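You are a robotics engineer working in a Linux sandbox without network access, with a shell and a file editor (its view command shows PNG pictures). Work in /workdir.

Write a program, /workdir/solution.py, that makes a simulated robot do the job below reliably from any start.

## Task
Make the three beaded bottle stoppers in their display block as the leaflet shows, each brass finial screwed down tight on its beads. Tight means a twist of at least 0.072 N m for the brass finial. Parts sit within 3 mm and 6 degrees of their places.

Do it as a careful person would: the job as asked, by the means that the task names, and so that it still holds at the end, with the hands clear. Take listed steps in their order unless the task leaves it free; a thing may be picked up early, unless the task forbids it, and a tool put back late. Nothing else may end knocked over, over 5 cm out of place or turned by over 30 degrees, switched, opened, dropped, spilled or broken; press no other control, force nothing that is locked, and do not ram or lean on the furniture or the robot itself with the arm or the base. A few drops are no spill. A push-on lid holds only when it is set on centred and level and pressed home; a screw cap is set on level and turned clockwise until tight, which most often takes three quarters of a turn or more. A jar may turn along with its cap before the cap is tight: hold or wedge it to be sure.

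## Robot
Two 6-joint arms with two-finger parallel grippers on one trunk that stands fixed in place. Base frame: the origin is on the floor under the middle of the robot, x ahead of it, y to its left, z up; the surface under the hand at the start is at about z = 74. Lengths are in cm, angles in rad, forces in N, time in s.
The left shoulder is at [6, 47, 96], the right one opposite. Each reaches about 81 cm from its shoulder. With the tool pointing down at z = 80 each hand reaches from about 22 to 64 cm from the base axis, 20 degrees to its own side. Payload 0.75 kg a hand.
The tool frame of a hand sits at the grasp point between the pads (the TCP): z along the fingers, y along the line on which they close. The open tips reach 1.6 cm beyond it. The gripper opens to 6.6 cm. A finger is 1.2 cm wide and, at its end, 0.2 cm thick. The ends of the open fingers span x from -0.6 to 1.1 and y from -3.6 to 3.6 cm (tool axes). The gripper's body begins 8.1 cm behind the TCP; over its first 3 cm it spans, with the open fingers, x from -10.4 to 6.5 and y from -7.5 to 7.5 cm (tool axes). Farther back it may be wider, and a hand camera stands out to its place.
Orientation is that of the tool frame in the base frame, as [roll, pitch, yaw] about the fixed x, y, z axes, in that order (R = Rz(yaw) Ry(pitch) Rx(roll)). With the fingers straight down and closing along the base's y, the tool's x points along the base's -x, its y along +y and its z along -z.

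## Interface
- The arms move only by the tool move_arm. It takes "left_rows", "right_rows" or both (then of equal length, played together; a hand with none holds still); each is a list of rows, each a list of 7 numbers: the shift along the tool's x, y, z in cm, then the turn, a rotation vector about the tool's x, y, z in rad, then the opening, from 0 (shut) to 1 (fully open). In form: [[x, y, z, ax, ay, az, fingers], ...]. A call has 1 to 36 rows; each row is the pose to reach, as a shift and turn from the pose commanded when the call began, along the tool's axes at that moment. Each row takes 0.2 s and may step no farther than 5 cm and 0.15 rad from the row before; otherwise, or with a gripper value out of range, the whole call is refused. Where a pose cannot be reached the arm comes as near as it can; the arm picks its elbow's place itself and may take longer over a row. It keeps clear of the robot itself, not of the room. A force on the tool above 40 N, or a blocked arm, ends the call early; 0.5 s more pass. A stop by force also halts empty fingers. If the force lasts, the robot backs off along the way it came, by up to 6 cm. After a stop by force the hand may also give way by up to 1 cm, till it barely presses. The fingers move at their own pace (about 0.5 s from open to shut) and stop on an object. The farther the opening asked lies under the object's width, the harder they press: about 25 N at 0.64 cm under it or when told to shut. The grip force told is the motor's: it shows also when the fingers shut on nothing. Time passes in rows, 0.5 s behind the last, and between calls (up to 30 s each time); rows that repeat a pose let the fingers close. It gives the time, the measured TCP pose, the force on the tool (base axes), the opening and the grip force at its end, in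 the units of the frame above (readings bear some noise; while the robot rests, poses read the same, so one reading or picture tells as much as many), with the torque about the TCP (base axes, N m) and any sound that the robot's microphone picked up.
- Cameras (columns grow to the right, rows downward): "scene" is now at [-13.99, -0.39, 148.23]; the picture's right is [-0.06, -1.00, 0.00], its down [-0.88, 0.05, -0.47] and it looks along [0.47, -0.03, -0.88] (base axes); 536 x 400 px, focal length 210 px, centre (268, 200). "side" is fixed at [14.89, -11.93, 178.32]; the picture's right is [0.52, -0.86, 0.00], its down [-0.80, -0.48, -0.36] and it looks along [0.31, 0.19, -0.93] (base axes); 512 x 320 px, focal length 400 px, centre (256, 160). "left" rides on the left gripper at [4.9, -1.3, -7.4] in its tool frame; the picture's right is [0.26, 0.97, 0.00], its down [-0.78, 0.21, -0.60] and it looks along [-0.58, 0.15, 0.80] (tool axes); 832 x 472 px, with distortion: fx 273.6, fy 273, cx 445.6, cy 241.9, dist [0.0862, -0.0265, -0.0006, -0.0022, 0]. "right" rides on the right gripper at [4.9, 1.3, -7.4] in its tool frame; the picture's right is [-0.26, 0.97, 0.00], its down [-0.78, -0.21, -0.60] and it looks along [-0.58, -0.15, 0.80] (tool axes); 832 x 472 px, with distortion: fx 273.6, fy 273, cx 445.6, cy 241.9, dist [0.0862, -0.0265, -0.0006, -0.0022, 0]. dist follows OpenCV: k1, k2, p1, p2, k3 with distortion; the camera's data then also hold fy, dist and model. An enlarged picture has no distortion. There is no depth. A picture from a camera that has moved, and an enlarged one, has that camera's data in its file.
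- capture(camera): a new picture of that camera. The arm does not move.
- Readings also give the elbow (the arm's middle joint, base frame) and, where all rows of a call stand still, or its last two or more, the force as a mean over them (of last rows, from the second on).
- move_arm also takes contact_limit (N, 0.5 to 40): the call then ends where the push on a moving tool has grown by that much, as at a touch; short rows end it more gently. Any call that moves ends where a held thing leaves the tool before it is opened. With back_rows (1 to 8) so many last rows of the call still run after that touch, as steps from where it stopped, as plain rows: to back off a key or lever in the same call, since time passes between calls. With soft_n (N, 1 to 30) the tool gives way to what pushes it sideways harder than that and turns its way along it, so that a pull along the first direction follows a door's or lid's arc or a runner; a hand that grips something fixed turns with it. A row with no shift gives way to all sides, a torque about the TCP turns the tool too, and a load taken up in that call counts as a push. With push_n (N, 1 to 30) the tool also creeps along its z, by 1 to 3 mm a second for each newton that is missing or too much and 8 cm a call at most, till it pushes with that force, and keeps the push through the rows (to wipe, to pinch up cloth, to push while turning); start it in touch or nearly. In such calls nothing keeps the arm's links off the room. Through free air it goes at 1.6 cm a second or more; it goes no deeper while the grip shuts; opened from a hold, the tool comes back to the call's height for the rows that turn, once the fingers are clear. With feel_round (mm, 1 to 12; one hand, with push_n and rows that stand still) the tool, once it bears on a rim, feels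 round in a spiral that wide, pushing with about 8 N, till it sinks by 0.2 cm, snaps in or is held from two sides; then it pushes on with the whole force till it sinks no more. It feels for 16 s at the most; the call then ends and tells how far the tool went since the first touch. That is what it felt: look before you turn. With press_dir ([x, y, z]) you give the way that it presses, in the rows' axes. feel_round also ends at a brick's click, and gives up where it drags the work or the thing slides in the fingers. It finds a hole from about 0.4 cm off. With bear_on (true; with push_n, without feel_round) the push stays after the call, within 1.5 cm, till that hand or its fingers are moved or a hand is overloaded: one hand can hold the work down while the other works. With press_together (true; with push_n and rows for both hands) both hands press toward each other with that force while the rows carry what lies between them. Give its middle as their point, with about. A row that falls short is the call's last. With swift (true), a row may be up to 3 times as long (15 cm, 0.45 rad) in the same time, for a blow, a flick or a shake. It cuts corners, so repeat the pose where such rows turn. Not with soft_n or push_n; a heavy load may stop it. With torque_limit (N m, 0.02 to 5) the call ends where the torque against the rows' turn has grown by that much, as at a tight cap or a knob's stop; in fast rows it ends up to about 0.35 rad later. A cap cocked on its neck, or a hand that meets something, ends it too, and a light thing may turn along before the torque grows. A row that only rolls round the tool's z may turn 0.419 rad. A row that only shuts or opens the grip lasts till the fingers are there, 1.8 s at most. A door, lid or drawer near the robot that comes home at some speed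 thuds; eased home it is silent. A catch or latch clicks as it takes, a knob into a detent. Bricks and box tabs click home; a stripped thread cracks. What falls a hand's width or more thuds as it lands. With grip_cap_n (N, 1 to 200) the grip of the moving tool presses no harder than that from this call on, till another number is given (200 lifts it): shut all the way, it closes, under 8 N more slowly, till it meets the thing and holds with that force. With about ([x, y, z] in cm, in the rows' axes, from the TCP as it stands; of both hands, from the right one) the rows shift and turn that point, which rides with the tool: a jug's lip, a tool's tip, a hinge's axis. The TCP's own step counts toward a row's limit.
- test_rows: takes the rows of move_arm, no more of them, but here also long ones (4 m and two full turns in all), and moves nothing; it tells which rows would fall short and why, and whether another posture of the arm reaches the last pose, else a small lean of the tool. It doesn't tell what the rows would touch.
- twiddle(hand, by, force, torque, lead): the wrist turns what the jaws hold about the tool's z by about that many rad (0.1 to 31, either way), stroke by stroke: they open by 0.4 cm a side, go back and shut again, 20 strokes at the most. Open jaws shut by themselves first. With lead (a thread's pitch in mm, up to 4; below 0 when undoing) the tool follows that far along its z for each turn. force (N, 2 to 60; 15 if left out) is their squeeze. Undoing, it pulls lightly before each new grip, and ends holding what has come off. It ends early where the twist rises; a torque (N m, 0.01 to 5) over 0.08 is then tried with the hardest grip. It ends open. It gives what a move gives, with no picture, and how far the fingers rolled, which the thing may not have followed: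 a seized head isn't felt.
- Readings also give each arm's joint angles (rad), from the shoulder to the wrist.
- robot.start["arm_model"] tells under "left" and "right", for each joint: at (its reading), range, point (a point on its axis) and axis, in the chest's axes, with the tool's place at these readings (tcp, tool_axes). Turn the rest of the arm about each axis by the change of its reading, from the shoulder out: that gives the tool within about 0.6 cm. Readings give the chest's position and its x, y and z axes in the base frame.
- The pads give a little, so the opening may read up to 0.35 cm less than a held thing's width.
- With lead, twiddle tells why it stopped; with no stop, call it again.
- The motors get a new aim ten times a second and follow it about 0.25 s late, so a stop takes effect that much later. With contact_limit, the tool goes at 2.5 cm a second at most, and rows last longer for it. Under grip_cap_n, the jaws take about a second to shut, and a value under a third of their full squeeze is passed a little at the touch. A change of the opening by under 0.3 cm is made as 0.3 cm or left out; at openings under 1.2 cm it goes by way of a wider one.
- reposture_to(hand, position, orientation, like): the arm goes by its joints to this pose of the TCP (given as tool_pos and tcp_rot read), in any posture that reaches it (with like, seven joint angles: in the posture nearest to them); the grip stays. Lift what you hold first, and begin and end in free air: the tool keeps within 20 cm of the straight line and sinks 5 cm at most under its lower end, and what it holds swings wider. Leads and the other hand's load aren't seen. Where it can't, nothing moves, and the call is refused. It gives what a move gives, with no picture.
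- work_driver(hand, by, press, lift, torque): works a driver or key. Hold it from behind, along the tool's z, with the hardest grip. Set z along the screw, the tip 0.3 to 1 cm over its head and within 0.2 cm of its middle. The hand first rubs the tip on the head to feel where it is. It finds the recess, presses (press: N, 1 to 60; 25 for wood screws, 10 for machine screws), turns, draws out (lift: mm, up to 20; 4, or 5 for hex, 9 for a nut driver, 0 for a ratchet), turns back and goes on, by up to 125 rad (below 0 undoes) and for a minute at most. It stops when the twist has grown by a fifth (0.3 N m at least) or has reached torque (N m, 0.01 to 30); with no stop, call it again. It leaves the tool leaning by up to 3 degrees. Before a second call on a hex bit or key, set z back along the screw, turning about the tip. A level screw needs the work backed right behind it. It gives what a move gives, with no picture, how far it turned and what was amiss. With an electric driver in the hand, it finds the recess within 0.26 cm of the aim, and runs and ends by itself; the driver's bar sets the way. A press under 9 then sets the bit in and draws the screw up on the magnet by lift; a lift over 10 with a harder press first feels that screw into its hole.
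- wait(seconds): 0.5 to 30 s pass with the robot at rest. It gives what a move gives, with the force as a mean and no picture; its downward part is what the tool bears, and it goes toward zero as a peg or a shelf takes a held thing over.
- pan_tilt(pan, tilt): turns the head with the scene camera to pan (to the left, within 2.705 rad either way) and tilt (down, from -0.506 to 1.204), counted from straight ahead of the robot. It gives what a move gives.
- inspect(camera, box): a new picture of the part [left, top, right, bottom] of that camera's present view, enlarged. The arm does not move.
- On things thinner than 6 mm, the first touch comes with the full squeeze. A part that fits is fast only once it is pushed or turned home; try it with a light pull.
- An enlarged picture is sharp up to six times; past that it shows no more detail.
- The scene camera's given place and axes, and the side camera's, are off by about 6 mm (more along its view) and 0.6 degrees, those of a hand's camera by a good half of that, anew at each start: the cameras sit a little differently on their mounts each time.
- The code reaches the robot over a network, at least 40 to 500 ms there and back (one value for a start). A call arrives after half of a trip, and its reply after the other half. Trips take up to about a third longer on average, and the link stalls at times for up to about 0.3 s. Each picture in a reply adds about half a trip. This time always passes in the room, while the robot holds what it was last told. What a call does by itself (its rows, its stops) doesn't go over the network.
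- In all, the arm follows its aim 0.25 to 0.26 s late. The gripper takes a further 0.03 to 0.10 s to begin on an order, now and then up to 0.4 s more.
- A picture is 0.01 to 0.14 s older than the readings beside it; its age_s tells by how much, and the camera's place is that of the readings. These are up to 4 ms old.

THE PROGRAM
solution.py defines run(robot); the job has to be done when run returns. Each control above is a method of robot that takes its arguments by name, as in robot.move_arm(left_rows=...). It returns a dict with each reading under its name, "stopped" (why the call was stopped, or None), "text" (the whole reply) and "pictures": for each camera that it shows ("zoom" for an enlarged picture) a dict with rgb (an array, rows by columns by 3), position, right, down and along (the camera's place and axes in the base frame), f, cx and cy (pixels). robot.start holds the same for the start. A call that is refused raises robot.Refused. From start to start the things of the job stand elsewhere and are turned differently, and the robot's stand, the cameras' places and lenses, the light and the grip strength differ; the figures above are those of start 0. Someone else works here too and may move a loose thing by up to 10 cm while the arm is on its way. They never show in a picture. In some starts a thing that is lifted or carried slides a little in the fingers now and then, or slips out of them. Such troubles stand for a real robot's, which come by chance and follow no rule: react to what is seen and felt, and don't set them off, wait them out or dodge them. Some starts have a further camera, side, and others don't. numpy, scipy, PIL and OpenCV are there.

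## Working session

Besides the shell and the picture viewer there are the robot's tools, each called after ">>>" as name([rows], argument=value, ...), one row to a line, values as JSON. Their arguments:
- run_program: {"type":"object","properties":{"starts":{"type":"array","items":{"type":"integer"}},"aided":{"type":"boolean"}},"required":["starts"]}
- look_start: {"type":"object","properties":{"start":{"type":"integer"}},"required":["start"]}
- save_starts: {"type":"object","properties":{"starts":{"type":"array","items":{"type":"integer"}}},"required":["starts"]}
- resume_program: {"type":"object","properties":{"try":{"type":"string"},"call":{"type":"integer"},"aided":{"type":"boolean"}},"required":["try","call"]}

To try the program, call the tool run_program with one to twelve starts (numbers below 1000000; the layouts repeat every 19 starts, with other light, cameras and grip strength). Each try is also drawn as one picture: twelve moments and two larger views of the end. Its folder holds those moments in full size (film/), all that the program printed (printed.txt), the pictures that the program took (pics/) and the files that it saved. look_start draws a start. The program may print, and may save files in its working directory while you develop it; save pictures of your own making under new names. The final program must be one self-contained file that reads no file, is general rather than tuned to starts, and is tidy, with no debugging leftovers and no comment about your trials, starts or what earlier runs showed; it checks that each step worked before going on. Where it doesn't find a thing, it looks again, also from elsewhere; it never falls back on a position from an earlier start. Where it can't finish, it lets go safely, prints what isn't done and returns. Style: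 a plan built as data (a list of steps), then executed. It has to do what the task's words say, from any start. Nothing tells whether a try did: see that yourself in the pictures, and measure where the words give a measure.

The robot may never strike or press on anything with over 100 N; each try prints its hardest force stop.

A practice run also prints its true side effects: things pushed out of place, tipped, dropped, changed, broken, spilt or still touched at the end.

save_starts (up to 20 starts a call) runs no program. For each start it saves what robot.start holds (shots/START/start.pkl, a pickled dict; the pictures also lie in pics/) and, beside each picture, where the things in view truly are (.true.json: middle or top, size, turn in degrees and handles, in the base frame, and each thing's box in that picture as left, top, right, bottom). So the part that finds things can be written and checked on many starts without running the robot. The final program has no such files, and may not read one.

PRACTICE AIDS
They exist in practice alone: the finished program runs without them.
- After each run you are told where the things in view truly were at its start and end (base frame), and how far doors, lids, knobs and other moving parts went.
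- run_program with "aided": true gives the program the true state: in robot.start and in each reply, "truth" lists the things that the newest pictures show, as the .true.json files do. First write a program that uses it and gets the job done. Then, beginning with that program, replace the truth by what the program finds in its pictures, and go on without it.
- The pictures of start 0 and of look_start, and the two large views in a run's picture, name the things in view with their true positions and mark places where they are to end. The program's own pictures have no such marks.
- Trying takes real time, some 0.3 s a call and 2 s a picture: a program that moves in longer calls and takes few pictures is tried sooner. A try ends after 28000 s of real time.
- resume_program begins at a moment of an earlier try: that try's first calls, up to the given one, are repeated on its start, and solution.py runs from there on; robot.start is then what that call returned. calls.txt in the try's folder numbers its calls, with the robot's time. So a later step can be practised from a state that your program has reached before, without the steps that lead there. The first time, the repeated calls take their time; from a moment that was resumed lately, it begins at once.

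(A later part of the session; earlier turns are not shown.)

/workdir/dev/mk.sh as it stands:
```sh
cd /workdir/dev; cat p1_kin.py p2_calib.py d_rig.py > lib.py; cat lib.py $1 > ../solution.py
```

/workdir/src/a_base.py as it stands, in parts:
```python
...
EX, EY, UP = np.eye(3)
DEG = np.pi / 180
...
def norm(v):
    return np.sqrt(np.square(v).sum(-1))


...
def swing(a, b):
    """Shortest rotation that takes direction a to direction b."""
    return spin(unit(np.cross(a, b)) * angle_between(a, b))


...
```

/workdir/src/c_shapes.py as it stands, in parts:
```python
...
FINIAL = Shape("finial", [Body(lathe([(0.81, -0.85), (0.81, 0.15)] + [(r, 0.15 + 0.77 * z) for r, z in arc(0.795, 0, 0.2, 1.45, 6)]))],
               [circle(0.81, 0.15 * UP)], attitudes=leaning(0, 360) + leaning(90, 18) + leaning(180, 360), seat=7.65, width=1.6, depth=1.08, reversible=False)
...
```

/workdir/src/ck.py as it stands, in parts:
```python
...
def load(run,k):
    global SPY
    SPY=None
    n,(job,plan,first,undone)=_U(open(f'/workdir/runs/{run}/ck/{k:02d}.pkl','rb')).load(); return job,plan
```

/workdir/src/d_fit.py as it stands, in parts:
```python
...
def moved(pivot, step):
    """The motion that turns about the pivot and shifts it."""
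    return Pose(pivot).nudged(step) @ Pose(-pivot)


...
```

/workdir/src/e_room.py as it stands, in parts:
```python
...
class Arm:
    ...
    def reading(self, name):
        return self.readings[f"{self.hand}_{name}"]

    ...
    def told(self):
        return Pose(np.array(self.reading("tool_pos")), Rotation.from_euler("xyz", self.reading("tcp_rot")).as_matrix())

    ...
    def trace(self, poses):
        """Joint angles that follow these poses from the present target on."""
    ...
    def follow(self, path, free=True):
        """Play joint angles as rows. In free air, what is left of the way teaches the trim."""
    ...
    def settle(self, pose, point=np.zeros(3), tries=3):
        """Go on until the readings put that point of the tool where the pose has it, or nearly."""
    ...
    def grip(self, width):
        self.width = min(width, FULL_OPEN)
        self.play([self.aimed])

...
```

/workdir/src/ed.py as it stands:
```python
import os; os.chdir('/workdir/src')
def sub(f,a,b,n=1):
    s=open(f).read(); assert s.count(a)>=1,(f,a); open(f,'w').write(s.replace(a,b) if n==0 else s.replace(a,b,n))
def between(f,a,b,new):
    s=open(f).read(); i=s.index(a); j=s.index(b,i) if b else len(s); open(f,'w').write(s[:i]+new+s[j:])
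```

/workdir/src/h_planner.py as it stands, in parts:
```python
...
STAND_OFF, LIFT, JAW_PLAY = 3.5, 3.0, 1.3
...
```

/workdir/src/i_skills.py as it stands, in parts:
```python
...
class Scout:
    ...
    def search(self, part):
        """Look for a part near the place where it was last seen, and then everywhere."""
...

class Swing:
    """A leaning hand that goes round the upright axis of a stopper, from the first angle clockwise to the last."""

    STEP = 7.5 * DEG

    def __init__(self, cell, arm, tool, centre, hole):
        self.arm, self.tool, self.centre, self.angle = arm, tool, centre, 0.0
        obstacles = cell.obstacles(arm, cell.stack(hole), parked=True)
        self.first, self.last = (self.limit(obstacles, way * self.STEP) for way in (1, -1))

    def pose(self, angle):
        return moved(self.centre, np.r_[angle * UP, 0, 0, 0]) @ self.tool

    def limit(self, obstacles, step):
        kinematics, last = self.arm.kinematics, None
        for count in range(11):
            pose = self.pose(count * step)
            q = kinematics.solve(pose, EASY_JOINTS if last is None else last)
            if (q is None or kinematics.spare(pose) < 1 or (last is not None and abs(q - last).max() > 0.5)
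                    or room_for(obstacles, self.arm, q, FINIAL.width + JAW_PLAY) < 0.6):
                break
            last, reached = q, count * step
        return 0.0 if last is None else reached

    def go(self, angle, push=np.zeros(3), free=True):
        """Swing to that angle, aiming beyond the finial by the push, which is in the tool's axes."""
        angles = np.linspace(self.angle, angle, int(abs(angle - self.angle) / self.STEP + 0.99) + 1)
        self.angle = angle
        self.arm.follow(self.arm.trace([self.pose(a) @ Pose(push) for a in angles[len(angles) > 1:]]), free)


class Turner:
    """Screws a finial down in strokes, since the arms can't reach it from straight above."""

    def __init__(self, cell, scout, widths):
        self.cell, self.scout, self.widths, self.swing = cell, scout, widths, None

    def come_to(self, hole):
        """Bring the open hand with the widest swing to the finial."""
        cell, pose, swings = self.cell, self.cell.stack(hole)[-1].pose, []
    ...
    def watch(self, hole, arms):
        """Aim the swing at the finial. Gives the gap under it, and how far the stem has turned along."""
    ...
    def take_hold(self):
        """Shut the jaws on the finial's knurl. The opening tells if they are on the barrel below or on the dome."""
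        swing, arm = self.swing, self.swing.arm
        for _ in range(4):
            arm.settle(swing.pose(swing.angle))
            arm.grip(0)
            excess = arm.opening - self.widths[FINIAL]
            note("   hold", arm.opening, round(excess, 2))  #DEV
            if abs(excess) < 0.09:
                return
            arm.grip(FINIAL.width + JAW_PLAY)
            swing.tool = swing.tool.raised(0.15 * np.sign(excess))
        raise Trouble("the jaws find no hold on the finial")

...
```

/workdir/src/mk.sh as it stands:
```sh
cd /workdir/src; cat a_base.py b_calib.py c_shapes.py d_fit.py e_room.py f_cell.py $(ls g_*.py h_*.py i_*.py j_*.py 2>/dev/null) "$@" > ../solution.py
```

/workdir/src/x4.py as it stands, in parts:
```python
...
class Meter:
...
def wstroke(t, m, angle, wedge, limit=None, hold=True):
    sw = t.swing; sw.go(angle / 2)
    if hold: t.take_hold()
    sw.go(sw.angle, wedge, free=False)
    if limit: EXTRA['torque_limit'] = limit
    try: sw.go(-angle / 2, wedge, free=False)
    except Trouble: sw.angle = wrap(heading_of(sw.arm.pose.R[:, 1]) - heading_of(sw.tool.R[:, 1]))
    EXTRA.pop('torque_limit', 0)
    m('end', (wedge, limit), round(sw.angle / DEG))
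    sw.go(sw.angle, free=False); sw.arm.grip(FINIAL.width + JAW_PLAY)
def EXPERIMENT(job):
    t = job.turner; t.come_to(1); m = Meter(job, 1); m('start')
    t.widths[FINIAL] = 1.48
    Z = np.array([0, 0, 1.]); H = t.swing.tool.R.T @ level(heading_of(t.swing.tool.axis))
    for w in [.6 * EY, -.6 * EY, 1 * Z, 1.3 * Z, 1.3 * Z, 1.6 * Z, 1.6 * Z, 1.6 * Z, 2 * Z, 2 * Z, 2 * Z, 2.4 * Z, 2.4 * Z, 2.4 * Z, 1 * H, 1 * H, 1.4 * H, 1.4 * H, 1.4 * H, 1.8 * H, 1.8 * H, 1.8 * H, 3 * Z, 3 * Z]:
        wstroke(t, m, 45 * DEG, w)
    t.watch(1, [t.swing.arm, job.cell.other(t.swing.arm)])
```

```bash
cd /workdir/src; python3 - <<'E'
exec(open('/workdir/src/ed.py').read())
between('i_skills.py','    def go(self, angle, push=','class Turner','''    def go(self, angle, wedge=(0.0, 0.0), free=True):
        """Swing to that angle. The wedge tilts the stopper along the line of the jaws and pushes along the fingers."""
        angles = np.linspace(self.angle, angle, int(abs(angle - self.angle) / self.STEP + 0.99) + 1)
        tilt = wedge[0] * self.arm.side * np.cross(UP, self.tool.R[:, 1])
        tool = moved(self.centre - PIVOT_DEPTH * UP, np.r_[tilt, wedge[1] * self.tool.axis]) @ self.tool
        self.angle = angle
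        self.arm.follow(self.arm.trace([self.turn(a) @ tool for a in angles[len(angles) > 1:]]), free)


''')
sub('i_skills.py','''    def pose(self, angle):
        return moved(self.centre, np.r_[angle * UP, 0, 0, 0]) @ self.tool
''','''    def turn(self, angle):
        return moved(self.centre, np.r_[angle * UP, 0, 0, 0])
''')
sub('i_skills.py','pose = self.pose(count * step)','pose = self.turn(count * step) @ self.tool')
sub('i_skills.py','arm.settle(swing.pose(swing.angle))','arm.settle(swing.turn(swing.angle) @ swing.tool)')
sub('i_skills.py','class Swing:','PIVOT_DEPTH = 9.0\n\n\nclass Swing:')
between('x4.py','    Z = np.array',"    t.watch(1",'''    for a, z in [(4, 0), (4, 0), (7, .4), (7, .4), (7, .4), (7, .7), (7, .7), (7, .7), (9, .2), (9, .2), (9, .2), (9, .5), (9, .5), (9, .5), (9, .8), (9, .8), (9, .8), (11, .2), (11, .2), (11, .2), (11, .5), (11, .5), (11, .5), (-9, .5), (-9, .5), (-9, .5)]:
        wstroke(t, m, 45 * DEG, (a * DEG, z))
''')
sub('x4.py',"m('end', (wedge, limit), round(sw.angle / DEG))","m('end', round(wedge[0] / DEG), wedge[1])")
E
sh mk.sh spy.py x4.py
```

```text
(no output)
```

>>> resume_program(try="023_start42", call=407, aided=true)

```text
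start 42: the program ran to its end; ended at 927 s after 156 calls; force stops 0; side effects: none; picture: runs/029_start42/film.png
truly, at the start (base frame, cm): stopper stem middle [52.1, -23.0, 76.5], turned -90.0 degrees; teal cube bead middle [40.7, 33.7, 76.1], turned -94.0 degrees; white round bead middle [30.8, 39.3, 74.9], turned 24.0 degrees; pink barrel bead middle [32.9, 12.8, 76.1], turned 70.0 degrees; stopper stem middle [52.1, -29.2, 76.5], turned -90.0 degrees; purple cube bead middle [47.6, 10.6, 76.1], turned 60.0 degrees; yellow round bead middle [43.6, 10.6, 76.1], turned -89.0 degrees; teal barrel bead middle [38.9, 7.8, 76.1], turned -10.0 degrees; stopper stem middle [52.1, -35.4, 76.5], turned -90.0 degrees; pink cube bead middle [44.1, 1.9, 76.1], turned -32.0 degrees; blue round bead middle [44.6, 19.5, 76.1], turned 39.0 degrees; white barrel bead middle [25.7, -3.5, 74.9], turned -150.0 degrees; brass finial middle [32.8, -33.4, 76.1], turned -172.0 degrees; brass finial middle [53.0, -39.1, 76.1], turned 180.0 degrees; brass finial middle [34.8, -8.7, 76.1], turned -100.0 degrees; beige project board middle [45.5, -4.0, 75.1], turned -90.0 degrees
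truly, at the end (base frame, cm): stopper stem middle [52.1, -23.0, 76.5], turned -90.0 degrees; teal cube bead middle [40.7, 33.7, 76.1], turned -94.0 degrees; white round bead middle [30.8, 39.3, 74.9], turned 24.0 degrees; pink barrel bead middle [32.9, 12.8, 76.1], turned 70.0 degrees; stopper stem middle [51.5, -4.9, 81.5], turned 172.0 degrees; purple cube bead middle [51.4, -4.9, 81.7], turned -8.0 degrees; yellow round bead middle [51.4, -4.9, 83.5], turned 114.0 degrees; teal barrel bead middle [51.5, -4.8, 85.3], turned -159.0 degrees; stopper stem middle [52.1, -35.4, 76.5], turned -90.0 degrees; pink cube bead middle [44.1, 1.9, 76.1], turned -32.0 degrees; blue round bead middle [44.6, 19.5, 76.1], turned 39.0 degrees; white barrel bead middle [25.7, -3.5, 74.9], turned -150.0 degrees; brass finial middle [51.5, -4.9, 87.0], turned 137.0 degrees; brass finial middle [53.0, -39.1, 76.1], turned 180.0 degrees; brass finial middle [34.8, -8.7, 76.1], turned -100.0 degrees; display block middle [51.4, -4.8, 77.3], turned -92.0 degrees
Traceback (most recent call last):
  File "solution.py", line 2048, in run
    if EXPERIMENT: return EXPERIMENT(job)
                          ~~~~~~~~~~^^^^^
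  File "solution.py", line 2090, in EXPERIMENT
    wstroke(t, m, 45 * DEG, (a * DEG, z))
    ~~~~~~~^^^^^^^^^^^^^^^^^^^^^^^^^^^^^^
  File "solution.py", line 2078, in wstroke
    if hold: t.take_hold()
             ~~~~~~~~~~~^^
  File "solution.py", line 1835, in take_hold
    raise Trouble("the jaws find no hold on the finial")
<run_path>.Trouble: the jaws find no hold on the finial
```

```bash
cd /workdir; grep " M \|!!\|watch" runs/029_start42/log.txt | cut -c1-170 | tail -50
```

```text
 410  719.4    watch gap 0.08 followed -3 [-0.09 -0.01  0.05]  | true [51.9, -4.1, 87.1] yaw -105.0 tilt 0 stem [51.9, -4.1, 81.5] yaw -30.0 tilt 0
 411  721.6 M start net 0 stem 0 tilt 0 [51.9, -4.1, 87.1] [[52.0, -4.0, 77.3]] open 2.89 0.0 F [-4.3, -3.1, 0.7] Tz 0.0
 416  728.4 M end 4 0 net 29.0 stem 9.0 tilt 3 [52.1, -4.4, 87.1] [[52.0, -4.0, 77.3]] open 1.43 33.6 F [-2.5, -2.2, -0.6] Tz 0.02
 425  740.1 M end 4 0 net 42.0 stem 39.0 tilt 3 [51.9, -4.4, 87.1] [[52.0, -4.0, 77.3]] open 1.46 32.9 F [-3.1, -2.5, -0.6] Tz 0.03
 433  750.4 M end 7 0.4 net 83.0 stem 42.0 tilt 3 [52.0, -4.6, 87.1] [[51.9, -4.0, 77.3]] open 1.46 33.3 F [-2.6, -0.9, 0.3] Tz 0.03
 441  761.0 M end 7 0.4 net 107.0 stem 61.0 tilt 4 [52.3, -4.5, 87.1] [[51.9, -4.0, 77.3]] open 1.46 32.8 F [-2.7, -1.8, 2.1] Tz 0.02
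 447  769.5 M end 7 0.4 net 106.0 stem 105.0 tilt 4 [52.3, -4.5, 87.1] [[51.9, -4.0, 77.3]] open 1.46 33.1 F [-3.9, -3.8, 4.5] Tz 0.04
 453  778.1 M end 7 0.7 net 151.0 stem 106.0 tilt 4 [52.3, -4.4, 87.1] [[51.9, -4.0, 77.3]] open 1.46 33.0 F [-4.8, -3.6, 4.1] Tz 0.02
 459  786.5 M end 7 0.7 net 151.0 stem 149.0 tilt 4 [52.4, -4.4, 87.1] [[52.0, -4.0, 77.3]] open 1.48 32.3 F [-3.5, -3.0, 3.8] Tz 0.0
 465  794.9 M end 7 0.7 net 195.0 stem 151.0 tilt 4 [52.4, -4.4, 87.1] [[52.0, -4.0, 77.3]] open 1.48 33.2 F [-4.2, -3.1, 5.1] Tz 0.04
 471  803.5 M end 9 0.2 net 195.0 stem 190.0 tilt 4 [52.3, -4.6, 87.1] [[51.9, -4.1, 77.3]] open 1.48 32.9 F [-0.2, 0.6, 2.5] Tz 0.11
 478  813.4 M end 9 0.2 net 227.0 stem 206.0 tilt 4 [52.2, -4.7, 87.1] [[51.8, -4.2, 77.3]] open 1.48 33.3 F [1.3, 0.8, 0.3] Tz 0.1
 484  822.2 M end 9 0.2 net 227.0 stem 249.0 tilt 4 [52.0, -4.7, 87.1] [[51.8, -4.2, 77.3]] open 1.48 33.1 F [0.1, 0.5, 1.5] Tz 0.04
 493  834.1 M end 9 0.5 net 269.0 stem 254.0 tilt 4 [52.2, -4.7, 87.1] [[51.8, -4.2, 77.3]] open 1.46 33.1 F [-0.8, -0.3, 1.7] Tz 0.09
 502  846.1 M end 9 0.5 net 270.0 stem 294.0 tilt 4 [52.2, -4.7, 87.1] [[51.8, -4.2, 77.3]] open 1.48 33.2 F [-0.9, 0.3, 2.5] Tz -0.03
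 509  855.7 M end 9 0.5 net 313.0 stem 299.0 tilt 4 [52.2, -4.7, 87.1] [[51.8, -4.2, 77.3]] open 1.48 32.8 F [-0.6, -0.5, 3.4] Tz 0.03
 515  864.4 M end 9 0.8 net 314.0 stem 339.0 tilt 4 [52.3, -4.7, 87.1] [[51.8, -4.2, 77.3]] open 1.48 33.2 F [-2.0, -2.7, 4.7] Tz 0.06
 524  876.4 M end 9 0.8 net 314.0 stem 379.0 tilt 4 [52.2, -4.6, 87.1] [[51.9, -4.2, 77.3]] open 1.51 33.3 F [-3.2, -1.8, 4.8] Tz 0.09
 533  888.2 M end 9 0.8 net 321.0 stem 421.0 tilt 4 [52.3, -4.6, 87.1] [[51.9, -4.1, 77.3]] open 1.48 33.0 F [-3.7, -0.5, 5.2] Tz 0.05
 539  897.0 M end 11 0.2 net 321.0 stem 465.0 tilt 4 [52.0, -4.9, 87.1] [[51.7, -4.3, 77.3]] open 1.53 33.4 F [6.1, 6.9, -0.7] Tz 0.1
 545  905.9 M end 11 0.2 net 321.0 stem 510.0 tilt 4 [51.7, -5.1, 87.1] [[51.6, -4.6, 77.3]] open 1.48 33.0 F [6.3, 7.7, -1.4] Tz 0.05
```

```bash
cd /workdir/src; python3 - <<'E'
exec(open('/workdir/src/ed.py').read())
between('x4.py','def EXPERIMENT',None,'''def fine(t, m, wedge):
    sw = t.swing; sw.go(22.5 * DEG); t.take_hold(); sw.go(sw.angle, wedge, free=False); m('  a')
    for a in np.arange(17.5, -23, -5):
        sw.go(a * DEG, wedge, free=False); m('  s', round(np.array(sw.arm.reading('wrist_torque')) @ sw.arm.told.axis, 3))
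    sw.go(sw.angle, free=False); sw.arm.grip(FINIAL.width + JAW_PLAY)
def EXPERIMENT(job):
    t = job.turner; t.come_to(1); m = Meter(job, 1); m('start')
    t.widths[FINIAL] = 1.48
    for _ in range(2): wstroke(t, m, -70 * DEG, (4 * DEG, 0))
    for _ in range(14): fine(t, m, (6.5 * DEG, 0.6))
''')
E
sh mk.sh spy.py x4.py; cat > t27.py <<'E'
import re,sys,numpy as np
rows=[]
for l in open(f'/workdir/runs/{sys.argv[1]}/log.txt'):
    m=re.search(r' M +(a|s) (\S*) ?net (\S+) stem (\S+)',l)
    if m:
        if m[1]=='a': rows.append([])
        rows[-1].append((float(m[2] or 0),float(m[3]),float(m[4])))
for r in rows:
    r=np.array(r); print('net %4d stem %4d | dnet'%tuple(r[0,1:]),' '.join('%2d'%x for x in np.diff(r[:,1])),'| dstem',' '.join('%2d'%x for x in np.diff(r[:,2])),'| T',' '.join('%3d'%(-100*x) for x in r[1:,0]),'mean %.3f'%-r[2:,0].mean())
E
```

```text
(no output)
```

>>> resume_program(try="023_start42", call=407, aided=true)

```text
start 42: the program ran to its end; ended at 987 s after 233 calls; force stops 0; side effects: none; picture: runs/030_start42/film.png
truly, at the start (base frame, cm): stopper stem middle [52.1, -23.0, 76.5], turned -90.0 degrees; teal cube bead middle [40.7, 33.7, 76.1], turned -94.0 degrees; white round bead middle [30.8, 39.3, 74.9], turned 24.0 degrees; pink barrel bead middle [32.9, 12.8, 76.1], turned 70.0 degrees; stopper stem middle [52.1, -29.2, 76.5], turned -90.0 degrees; purple cube bead middle [47.6, 10.6, 76.1], turned 60.0 degrees; yellow round bead middle [43.6, 10.6, 76.1], turned -89.0 degrees; teal barrel bead middle [38.9, 7.8, 76.1], turned -10.0 degrees; stopper stem middle [52.1, -35.4, 76.5], turned -90.0 degrees; pink cube bead middle [44.1, 1.9, 76.1], turned -32.0 degrees; blue round bead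 middle [44.6, 19.5, 76.1], turned 39.0 degrees; white barrel bead middle [25.7, -3.5, 74.9], turned -150.0 degrees; brass finial middle [32.8, -33.4, 76.1], turned -172.0 degrees; brass finial middle [53.0, -39.1, 76.1], turned 180.0 degrees; brass finial middle [34.8, -8.7, 76.1], turned -100.0 degrees; beige project board middle [45.5, -4.0, 75.1], turned -90.0 degrees
truly, at the end (base frame, cm): stopper stem middle [52.1, -23.0, 76.5], turned -90.0 degrees; teal cube bead middle [40.7, 33.7, 76.1], turned -94.0 degrees; white round bead middle [30.8, 39.3, 74.9], turned 24.0 degrees; pink barrel bead middle [32.9, 12.8, 76.1], turned 70.0 degrees; stopper stem middle [52.1, -4.0, 81.5], turned 130.0 degrees; purple cube bead middle [52.1, -4.0, 81.7], turned -54.0 degrees; yellow round bead middle [52.1, -4.0, 83.5], turned 62.0 degrees; teal barrel bead middle [52.2, -4.0, 85.3], turned 149.0 degrees; stopper stem middle [52.1, -35.4, 76.5], turned -90.0 degrees; pink cube bead middle [44.1, 1.9, 76.1], turned -32.0 degrees; blue round bead middle [44.6, 19.5, 76.1], turned 39.0 degrees; white barrel bead middle [25.7, -3.5, 74.9], turned -150.0 degrees; brass finial middle [52.1, -4.0, 87.0], turned 132.0 degrees; brass finial middle [53.0, -39.1, 76.1], turned 180.0 degrees; brass finial middle [34.8, -8.7, 76.1], turned -100.0 degrees; display block middle [52.2, -3.9, 77.3], turned -90.0 degrees
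```

```bash
cd /workdir; python3 src/t27.py 030_start42; grep "!!" runs/030_start42/log.txt
```

```text
net -134 stem   -9 | dnet  3  5  6  7  4  3  6  7  6 | dstem  0  0 -1 -1  0  1 -1 -1 -1 | T  18  22  11  12   8  16  10   5   7 mean 0.118
net  -88 stem  -13 | dnet  6  7  6  5  6  5  5  6  6 | dstem -1 -2 -1  0 -1  0  0 -1  0 | T  13   8  13   5   6   3   1   1  -2 mean 0.046
net  -37 stem  -20 | dnet  3  5  5  5  7  5  4  5  5 | dstem  1  0  0  0 -1  0  1  0  0 | T  20  17  19  14   9   9   8   8   7 mean 0.119
net    7 stem  -19 | dnet  3  5  6  4  5  4  5  2  0 | dstem  1  0 -1  1  0  1  0  3  5 | T  17  16  17  10   7   5   9   7  14 mean 0.111
net   40 stem   -7 | dnet  4  4  5  6  5  5  5  5  5 | dstem  0  1  0  0  0  0  0  1  0 | T  20  17  20  15  14  13  11   4   3 mean 0.126
net   81 stem   -3 | dnet  1  3  3  4  6  4  5  6  5 | dstem  3  2  2  2 -1  0  0  0  0 | T  20  26  20   9   5  12  11   6   8 mean 0.128
net  118 stem    5 | dnet  0  0  0  1 -1  0  0  1 -1 | dstem  2  4  5  5  6  3  4  5  6 | T  26  21  16  15  12  17  12  11   8 mean 0.145
net  119 stem   47 | dnet  0  0 -1  0  1 -1  1  0 -1 | dstem  3  4  6  6  5  4  4  6  6 | T  25  23  19  11   8  21  21   5   2 mean 0.144
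net  118 stem   93 | dnet  1  0  0  0 -1  1  0  0 -1 | dstem  4  5  5  5  5  5  5  5  6 | T  15  17  15  15   5   7  10   6   0 mean 0.098
net  118 stem  138 | dnet  3  4  5  5  5  5  5  5  6 | dstem  1  1  0  0  0  0  0  0  0 | T  24  23  20  16  16  16  18   7  10 mean 0.162
net  160 stem  141 | dnet  3  5  7  4  6  5  5  5  4 | dstem  1  0 -1  0  0  0  0  0  1 | T  22  17  16  14  15  13  10   5   9 mean 0.128
net  205 stem  141 | dnet  2  6  5  5  6  4  4  5  6 | dstem  1  0  0  0  0  1  0  0  0 | T  23  17  23  18  11  17  13  14   5 mean 0.154
net  248 stem  144 | dnet -1  0  1  0 -1  1 -1  1  0 | dstem  3  4  6  5  6  4  5  5  6 | T  25  21  17  12  12  19  11   9   7 mean 0.140
net  248 stem  189 | dnet  3  5  5  5  3  4  6  4  0 | dstem  0  0  0  1  1  1  0  1  5 | T  22  23  15   9  10  12  11  14   1 mean 0.124
```

```bash
cd /workdir/src; python3 - <<'E'
exec(open('/workdir/src/ed.py').read())
between('x4.py','def fine',None,'''def fine(t, m, wedge, way=1, hold=True):
    sw = t.swing; sw.go(22.5 * DEG * way)
    if hold: t.take_hold()
    sw.go(sw.angle, wedge, free=False); m('  a')
    for a in np.arange(17.5, -23, -5):
        sw.go(a * DEG * way, wedge, free=False); m('  s', round(np.array(sw.arm.reading('wrist_torque')) @ sw.arm.told.axis, 3))
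    sw.go(sw.angle, free=False); sw.arm.grip(FINIAL.width + JAW_PLAY)
def EXPERIMENT(job):
    t = job.turner; t.come_to(1); m = Meter(job, 1); m('start')
    t.widths[FINIAL] = 1.48
    fine(t, m, (0, 0), 1, False); fine(t, m, (0, 0), -1, False)
    for _ in range(3): fine(t, m, (0, 1.0), -1)
    for _ in range(14): fine(t, m, (0, 1.05))
    for _ in range(5): fine(t, m, (0, 1.05), -1)
''')
E
sh mk.sh spy.py x4.py
```

```text
(no output)
```

>>> resume_program(try="023_start42", call=407, aided=true)

```text
start 42: the program ran to its end; ended at 1050 s after 295 calls; force stops 0; side effects: none; picture: runs/031_start42/film.png
truly, at the start (base frame, cm): stopper stem middle [52.1, -23.0, 76.5], turned -90.0 degrees; teal cube bead middle [40.7, 33.7, 76.1], turned -94.0 degrees; white round bead middle [30.8, 39.3, 74.9], turned 24.0 degrees; pink barrel bead middle [32.9, 12.8, 76.1], turned 70.0 degrees; stopper stem middle [52.1, -29.2, 76.5], turned -90.0 degrees; purple cube bead middle [47.6, 10.6, 76.1], turned 60.0 degrees; yellow round bead middle [43.6, 10.6, 76.1], turned -89.0 degrees; teal barrel bead middle [38.9, 7.8, 76.1], turned -10.0 degrees; stopper stem middle [52.1, -35.4, 76.5], turned -90.0 degrees; pink cube bead middle [44.1, 1.9, 76.1], turned -32.0 degrees; blue round bead middle [44.6, 19.5, 76.1], turned 39.0 degrees; white barrel bead middle [25.7, -3.5, 74.9], turned -150.0 degrees; brass finial middle [32.8, -33.4, 76.1], turned -172.0 degrees; brass finial middle [53.0, -39.1, 76.1], turned 180.0 degrees; brass finial middle [34.8, -8.7, 76.1], turned -100.0 degrees; beige project board middle [45.5, -4.0, 75.1], turned -90.0 degrees
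truly, at the end (base frame, cm): stopper stem middle [52.1, -22.9, 76.5], turned -90.0 degrees; teal cube bead middle [40.8, 33.8, 76.1], turned -94.0 degrees; white round bead middle [30.8, 39.3, 74.9], turned 24.0 degrees; pink barrel bead middle [33.0, 12.9, 76.1], turned 70.0 degrees; stopper stem middle [52.4, -3.6, 81.5], turned 173.0 degrees; purple cube bead middle [52.4, -3.7, 81.7], turned -6.0 degrees; yellow round bead middle [52.4, -3.7, 83.5], turned 118.0 degrees; teal barrel bead middle [52.4, -3.7, 85.3], turned -152.0 degrees; stopper stem middle [52.1, -35.3, 76.5], turned -90.0 degrees; pink cube bead middle [44.2, 2.0, 76.1], turned -32.0 degrees; blue round bead middle [44.7, 19.6, 76.1], turned 39.0 degrees; white barrel bead middle [25.7, -3.5, 74.9], turned -150.0 degrees; brass finial middle [52.4, -3.6, 87.0], turned -86.0 degrees; brass finial middle [53.1, -39.0, 76.1], turned 180.0 degrees; brass finial middle [34.9, -8.6, 76.1], turned -100.0 degrees; display block middle [52.3, -3.6, 77.3], turned -90.0 degrees
Traceback (most recent call last):
  File "solution.py", line 2048, in run
    if EXPERIMENT: return EXPERIMENT(job)
                          ~~~~~~~~~~^^^^^
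  File "solution.py", line 2099, in EXPERIMENT
    for _ in range(5): fine(t, m, (0, 1.05), -1)
                       ~~~~^^^^^^^^^^^^^^^^^^^^^
  File "solution.py", line 2088, in fine
    if hold: t.take_hold()
             ~~~~~~~~~~~^^
  File "solution.py", line 1835, in take_hold
    raise Trouble("the jaws find no hold on the finial")
<run_path>.Trouble: the jaws find no hold on the finial
```

```bash
cd /workdir; python3 src/t27.py 031_start42; grep "!!" runs/031_start42/log.txt
```

```text
net    0 stem    0 | dnet  0  0  0  0  0  0  0  0  0 | dstem  0  0  0  0  0  0  0  0  0 | T  -6   1  -3  -3  -2   0   2   0   0 mean -0.009
net    0 stem    0 | dnet  0  0  0  0  0  0  0  0  0 | dstem  0  0  0  0  0  0  0  0  0 | T   2   0  -1   1   1   7   2   2   3 mean 0.023
net   -3 stem    0 | dnet -6 -6 -6 -6 -4 -6 -6 -5 -4 | dstem  1  0  1  0  0  0  1  0  0 | T   9   9   5   1  -1   0  -4  -1 -12 mean -0.005
net  -57 stem    3 | dnet -5 -5 -6 -5 -5 -5 -5 -5 -6 | dstem  0  0  0  0  0  0  0  0  1 | T   6   6   0   0   3   0  -3  -1 -12 mean -0.010
net -105 stem    3 | dnet -6 -4 -6 -4 -5 -5 -5 -5 -5 | dstem  1  0  0  0  0  0  0  0  0 | T  10   1   5   1   7  -1  -2  -1 -10 mean 0.000
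net -149 stem    3 | dnet  4  4  6  5  3  5  5  5  5 | dstem  0  0  0  0  1  0  0  0  0 | T  -6   5   0  -3   3   0   6   9  12 mean 0.042
net -105 stem    3 | dnet  4  5  5  5  5  5  4  5  5 | dstem  1  0  0  0  0  0  0  0  0 | T  -9   0  -1   0  -1  -2  -3   5   6 mean 0.003
net  -60 stem    4 | dnet  4  5  5  5  5  5  4  5  5 | dstem  0  0  0  0  0  0  0  0  0 | T -12   0   0  -3  -4   4   8   7   7 mean 0.026
net  -15 stem    3 | dnet  4  5  5  5  4  5  4  5  5 | dstem  1  0  0  0  0  0  1  0  0 | T  -3  -6  -6  -2  -2   5   2   9   3 mean 0.004
net   27 stem    6 | dnet  5  5  5  3  3  5  5  5  0 | dstem -1  0  0  1  0  0  0  0  4 | T  -3   1   0   1   6   6   6   5  19 mean 0.059
net   64 stem   11 | dnet  0 -1  1  1  0  0 -1  0  1 | dstem  1  5  2  1  4  5  5  5  5 | T   7   1   3   3   2   3   7  17   1 mean 0.050
net   65 stem   47 | dnet -1  1  0  1  3  4  5  5  4 | dstem  3  2  1  0  0  0  0  0  0 | T   1   7   5   4   3   4   9  12  13 mean 0.076
net   86 stem   51 | dnet  0  1  0  5  6  4  4  5  5 | dstem  0  0  0  0 -1  0  1  0  0 | T  -6  -9   2  -3   7   5  11   9  14 mean 0.046
net  116 stem   51 | dnet  4  2  0  1  6  5  4  5  5 | dstem  0  2  1  1  0  0  1  0  0 | T  -4   1   4  -1  -1  -1  10   6   9 mean 0.035
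net  147 stem   61 | dnet  0  0  1 -1  0  0  0  3  1 | dstem  2  5  4  1  1  3  5  2  4 | T   3   5   4   5   8  -3   3   7   3 mean 0.044
net  152 stem   91 | dnet  0  0  0 -1  0  1  3  4  5 | dstem  3  2  0  0  0  0  1  0  0 | T   0  10  -1  -5   1  -5   4   7   3 mean 0.019
net  164 stem   95 | dnet  1 -1  0  0  1  0 -1  2  0 | dstem  0  3  1  1  1  4  6  3  5 | T   1   9  10   2   7   4   7  -6   0 mean 0.045
net  166 stem  120 | dnet  0  0  1  0  1  3  4  4  4 | dstem  1  0 -1  0  0  1  0  0  1 | T  -3   4   1  -2  -1   0  -1   2   2 mean 0.007
net  183 stem  120 | dnet  1 -1  1 -1  0  0  0  1  1 | dstem  1  5  2  2  5  5  5  4  4 | T  -1   6   0   6   9   0   1   7   5 mean 0.045
```

```bash
cd /workdir; cat > src/t28.py <<'E'
import re,sys,numpy as np,pickle
from scipy.spatial.transform import Rotation as Ro
for run in sys.argv[1:]:
    d=pickle.load(open(f'/workdir/runs/{run}/spy.pkl','rb')); rows=[]
    for l in open(f'/workdir/runs/{run}/log.txt'):
        m=re.search(r' M +(a|s) (\S*) ?net (\S+) stem (\S+)',l)
        if m:
            r=d['log'][int(l.split()[0])-d['offset']][2]
            R=Ro.from_euler('xyz',r['right_tcp_rot']).as_matrix(); T=np.array(r['right_wrist_torque']); F=np.array(r['right_force'])
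            Ta=T-np.cross(R@[.0022,0,.0108],F); h=np.cross(R[:,1],[0,0,1]); h/=np.linalg.norm(h)
            if m[1]=='a': rows.append([])
            rows[-1].append((Ta[2],float(m[3]),float(m[4]),Ta@h,Ta@R[:,1],F@h,F@R[:,1],F[2]))
    print(run)
    for r in rows:
        r=np.array(r); print('net %4d..%4d dstem %3d |'%(r[0,1],r[-1,1],r[-1,2]-r[0,2]),' '.join('%3d'%(100*x) for x in r[:,0]),'| Tz %.3f Mh %.3f My %.3f Fh %.1f Fy %.1f Fz %.1f'%tuple(r[2:,[0,3,4,5,6,7]].mean(0)))
E
python3 src/t28.py 030_start42 031_start42
```

```text
030_start42
net -134.. -87 dstem  -4 |  -8   8  12   6   6   4   2   5   3  11 | Tz 0.065 Mh -0.110 My 0.005 Fh 0.2 Fy 0.4 Fz 4.7
net  -88.. -36 dstem  -6 |  -2   5   7   7   7   0   0   0   3   2 | Tz 0.034 Mh -0.035 My 0.022 Fh 0.8 Fy 0.6 Fz 5.1
net  -37..   7 dstem   1 |  -4  10   6   7   6   5   4   2   6   6 | Tz 0.057 Mh -0.121 My 0.031 Fh 0.5 Fy 0.1 Fz 3.3
net    7..  41 dstem  10 |  -6   8   7  10   7   8   0   6   7   8 | Tz 0.072 Mh -0.086 My -0.010 Fh 1.1 Fy -0.6 Fz 3.4
net   40..  84 dstem   2 |  -4   9   7   9   7   4   0   3   4   4 | Tz 0.053 Mh -0.132 My -0.014 Fh 0.3 Fy -0.5 Fz 3.5
net   81.. 118 dstem   8 |  -4   7  14  11   5   3   4   5   4   2 | Tz 0.066 Mh -0.122 My 0.011 Fh 2.0 Fy 0.1 Fz 3.5
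net  118.. 118 dstem  40 |  -8  18  12   7   7  10   8   7   5   6 | Tz 0.081 Mh -0.132 My 0.027 Fh 1.6 Fy 0.2 Fz 3.3
net  119.. 118 dstem  44 |  -6  18  13  10   4   3  11   9   2   2 | Tz 0.074 Mh -0.137 My 0.017 Fh 1.1 Fy -0.3 Fz 3.9
net  118.. 118 dstem  45 |  -9  11  11   9   8  -1   4   6   4   1 | Tz 0.057 Mh -0.084 My 0.000 Fh 0.3 Fy -0.5 Fz 3.2
net  118.. 161 dstem   2 |  -8  11  14  10   7   7   7   9   5   7 | Tz 0.088 Mh -0.149 My 0.035 Fh 0.5 Fy -0.4 Fz 2.9
net  160.. 204 dstem   1 |  -9  12   9  10   8   6   4   5   5  11 | Tz 0.075 Mh -0.108 My -0.009 Fh 2.7 Fy -0.3 Fz 2.5
net  205.. 248 dstem   2 |  -6  12  13  11  12   7   7   7   5   4 | Tz 0.089 Mh -0.135 My 0.011 Fh 2.4 Fy -0.2 Fz 3.0
net  248.. 248 dstem  44 |  -2  15  10  10  11   7   5   0   8   8 | Tz 0.078 Mh -0.127 My 0.018 Fh 2.3 Fy 0.1 Fz 4.5
net  248.. 283 dstem   9 |  -4  13  15   8   4   5   3   3  12   4 | Tz 0.074 Mh -0.106 My 0.017 Fh 1.9 Fy -0.3 Fz 3.1
031_start42
net    0..   0 dstem   0 |  -5  -1   6   0  -1  -2   2   6   4   7 | Tz 0.031 Mh 0.056 My -0.013 Fh 0.1 Fy -1.3 Fz -0.3
net    0..   0 dstem   0 |   0  -2  -7  -4   0   0   3  -2  -2  -4 | Tz -0.022 Mh -0.070 My -0.000 Fh 0.8 Fy 1.4 Fz -0.5
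net   -3.. -52 dstem   3 |  -3  -4  -3  -3  -4  -2  -1  -4  -4  -8 | Tz -0.043 Mh -0.047 My 0.017 Fh -5.4 Fy 1.2 Fz 7.3
net  -57..-104 dstem   1 |  -5  -5  -4  -3  -4   1  -3  -4  -2  -6 | Tz -0.036 Mh -0.032 My -0.007 Fh -8.4 Fy 1.1 Fz 9.1
net -105..-150 dstem   1 |  -4  -3  -6  -1   0   2  -5  -2  -5  -8 | Tz -0.033 Mh -0.048 My -0.042 Fh -5.3 Fy 1.2 Fz 8.2
net -149..-107 dstem   1 |  -6   7   8   4   0   2   0   4   8  11 | Tz 0.051 Mh -0.005 My -0.051 Fh -4.2 Fy -1.6 Fz 7.7
net -105.. -62 dstem   1 |   1   3   7   1   2   0   2   0   3  10 | Tz 0.034 Mh 0.033 My -0.071 Fh -5.2 Fy -1.7 Fz 8.2
net  -60.. -17 dstem   0 |   0   0   5   3   0   0   0   8   6   6 | Tz 0.038 Mh 0.007 My -0.040 Fh -6.0 Fy -1.7 Fz 8.2
net  -15..  27 dstem   2 |  -3   5   2   2   2  -4   5   2   9   6 | Tz 0.034 Mh 0.040 My -0.019 Fh -2.6 Fy -1.7 Fz 7.6
net   27..  63 dstem   4 |   8   9   7   3   5   9   6   6   7  13 | Tz 0.076 Mh -0.004 My -0.083 Fh -4.2 Fy -1.5 Fz 7.2
net   64..  65 dstem  33 |   3  13   8   2   6   7   2  10  12   9 | Tz 0.074 Mh 0.013 My -0.043 Fh -3.6 Fy -1.6 Fz 7.2
net   65..  87 dstem   6 |   2  10  11   8   7   4   5  11  10  10 | Tz 0.087 Mh -0.015 My -0.088 Fh -4.3 Fy -1.8 Fz 7.0
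net   86.. 116 dstem   0 |  -4   7   4   6   0   7   6   9   8  14 | Tz 0.073 Mh 0.018 My -0.043 Fh -4.5 Fy -1.8 Fz 8.0
net  116.. 148 dstem   5 |   0   5   8   8   1   0   1   8   9   8 | Tz 0.059 Mh 0.017 My -0.061 Fh -3.2 Fy -1.7 Fz 6.7
net  147.. 151 dstem  27 |  -2  10   7  15   9  10   3   9   5  10 | Tz 0.090 Mh 0.048 My 0.008 Fh -2.5 Fy -1.6 Fz 5.8
net  152.. 164 dstem   6 |   6   8  12   6   0   4   0   6  10   8 | Tz 0.059 Mh 0.037 My -0.103 Fh -4.5 Fy -1.7 Fz 8.3
net  164.. 166 dstem  24 |  -4   9  16  15   8   9   7   9   3   5 | Tz 0.094 Mh 0.045 My -0.058 Fh -2.7 Fy -1.6 Fz 6.5
net  166.. 183 dstem   2 |   7   6  10   6   0   1   5   4   7  10 | Tz 0.058 Mh 0.060 My -0.056 Fh -2.9 Fy -1.5 Fz 7.1
net  183.. 185 dstem  33 |  -3   5   9   8   6   7   4   8   8   9 | Tz 0.079 Mh 0.027 My -0.030 Fh -2.8 Fy -1.6 Fz 6.7
```

```bash
cd /workdir; cut -c1-140 runs/013_start3/printed.txt | awk '{print $1,$2,$(NF-7),$(NF-6),$(NF-5),$(NF-4),$(NF-3),$(NF-2),$(NF)}' | head -24; tail -12 runs/012_start3/printed.txt | cut -c1-160; tail -22 runs/013_start3/solution.py | cut -c1-200; python3 - <<'E'
import pickle,collections,re
c=collections.Counter()
for run in ('023_start42','026_start42','029_start42'):
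    d=pickle.load(open(f'/workdir/runs/{run}/spy.pkl','rb'))
    for n,k,r in d['log']:
        for l in r['text'].split('\n'): c[re.sub(r'[-\d.]+','#',l)[:70]]+=1
for k,v in c.items():
    if v<300: print(v,k)
E
```

```text
start 269.0 [51.7, -6.1, 87.4] -113.0 -107.0 2 0
turned 0 [52.3, -6.2, 87.4] 138.0 -111.0 2 -105.0
turned 1 [52.2, -6.2, 87.4] 26.0 -116.0 2 -212.0
turned 2 [52.2, -6.2, 87.3] -84.0 -124.0 1 -314.0
turned 3 [52.2, -6.3, 87.3] 164.0 -128.0 2 -422.0
turned 4 [52.2, -6.2, 87.3] 53.0 -132.0 2 -529.0
turned 5 [52.2, -6.2, 87.3] -58.0 -135.0 2 -637.0
turned 6 [52.3, -6.2, 87.3] -170.0 -138.0 2 -746.0
turned 7 [52.2, -6.2, 87.2] 79.0 -141.0 1 -854.0
turned 8 [52.3, -6.3, 87.2] -34.0 -148.0 2 -960.0
turned 9 [52.2, -6.2, 87.2] -143.0 -152.0 2 -1065.0
turned 10 [52.2, -6.3, 87.2] 104.0 -158.0 2 -1172.0
turned 11 [52.2, -6.2, 87.1] -6.0 -162.0 1 -1278.0
turned 12 [52.2, -6.3, 87.1] -118.0 -170.0 2 -1382.0
turned 13 [52.1, -6.2, 87.1] 132.0 -174.0 1 -1488.0
turned 14 [52.2, -6.2, 87.1] 20.0 -177.0 2 -1597.0
turned 15 [52.2, -6.2, 87.1] -88.0 122.0 1 -1644.0
turned 16 [52.1, -6.2, 87.1] 162.0 18.0 1 -1650.0
turned 17 [52.2, -6.3, 87.1] 52.0 -91.0 2 -1651.0
turned 18 [52.2, -6.2, 87.1] -50.0 171.0 1 -1655.0
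turned 19 [52.2, -6.3, 87.1] -162.0 60.0 2 -1656.0
         barrel [52.0, -6.0, 85.3] -50.0 0
         cube [51.9, -6.0, 81.7] -71.0 0
closed t 263.9 tcp [51.79 -6.47 87.94] open 1.51 23.1 F [-6.2, -3.5, -0.3] T [0.07, -0.04, -0.07]  {}
      brass finial [51.7, -6.1, 87.4] yaw 9.0 tilt 2
         stem [51.9, -6.1, 81.5] -102.0 2
         barrel [51.8, -6.1, 85.3] -50.0 2
         cube [51.8, -6.1, 81.7] -71.0 2
turned t 269.0 tcp [51.07 -5.69 87.89] open 1.48 23.1 F [-2.3, -2.2, 0.3] T [0.24, -0.06, 0.05]  {}
      brass finial [51.7, -6.1, 87.4] yaw -113.0 tilt 2
         stem [51.9, -6.1, 81.5] -107.0 2
         barrel [51.8, -6.1, 85.3] -56.0 2
         cube [51.9, -6.0, 81.7] -76.0 2
    def rep(tag):
        f=b.true('finial',np.array([52,-6,87.])); s=b.true('stem',np.array([52,-6,81.])); r=b.read
        rel=f['yaw']-s['yaw']
        if S['rel'] is not None: S['tot']+=wrap(rel-S['rel'],360)
        S['rel']=rel
        print(tag,r['clock'],b.pose(R).p,r[R+'_opening'],r[R+'_force'],r[R+'_wrist_torque'],f['centre'],f['yaw'],s['yaw'],s['tilt'],'tot',S['tot'])
    try:
        b.snap(R)
        C=np.array([51.8,-5.85,87.4])
        K=b.kin[R]
        def pose(a,dz): 
            Rr=aim(a*DEG,30*DEG); return K.reading_for(Pose(C+UP*dz-Rr@np.array([.2,0,.9]),Rr),b.q(R))
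        rep('start')
        rows(b,R,[(b.cmd[R],2.6)]*3+[(pose(-15,.3),2.6)]*2)
        for i in range(20):
            A=np.linspace(-15,97,15)
            rows(b,R,[(pose(a,.3),2.6) for a in A]+[(pose(97,.3),2.6),(pose(97,.3),0),(pose(97,.3),0)]+[(pose(a,.2),0) for a in A[::-1]])
            rep(f'turned {i}')
            rows(b,R,[(b.cmd[R],2.6)]*2)
        b.zoom('left',C-[0,0,2],12,'on L'); b.zoom(R,C,5,'R')
    finally:
        b.save()
41 left joints allow a turn about the tool's z of: [#, #]
38 taken
67 # times; it has an f, cx and cy of its own
158 left_mean force: [#, #, #]
158 right_mean force: [#, #, #]
```

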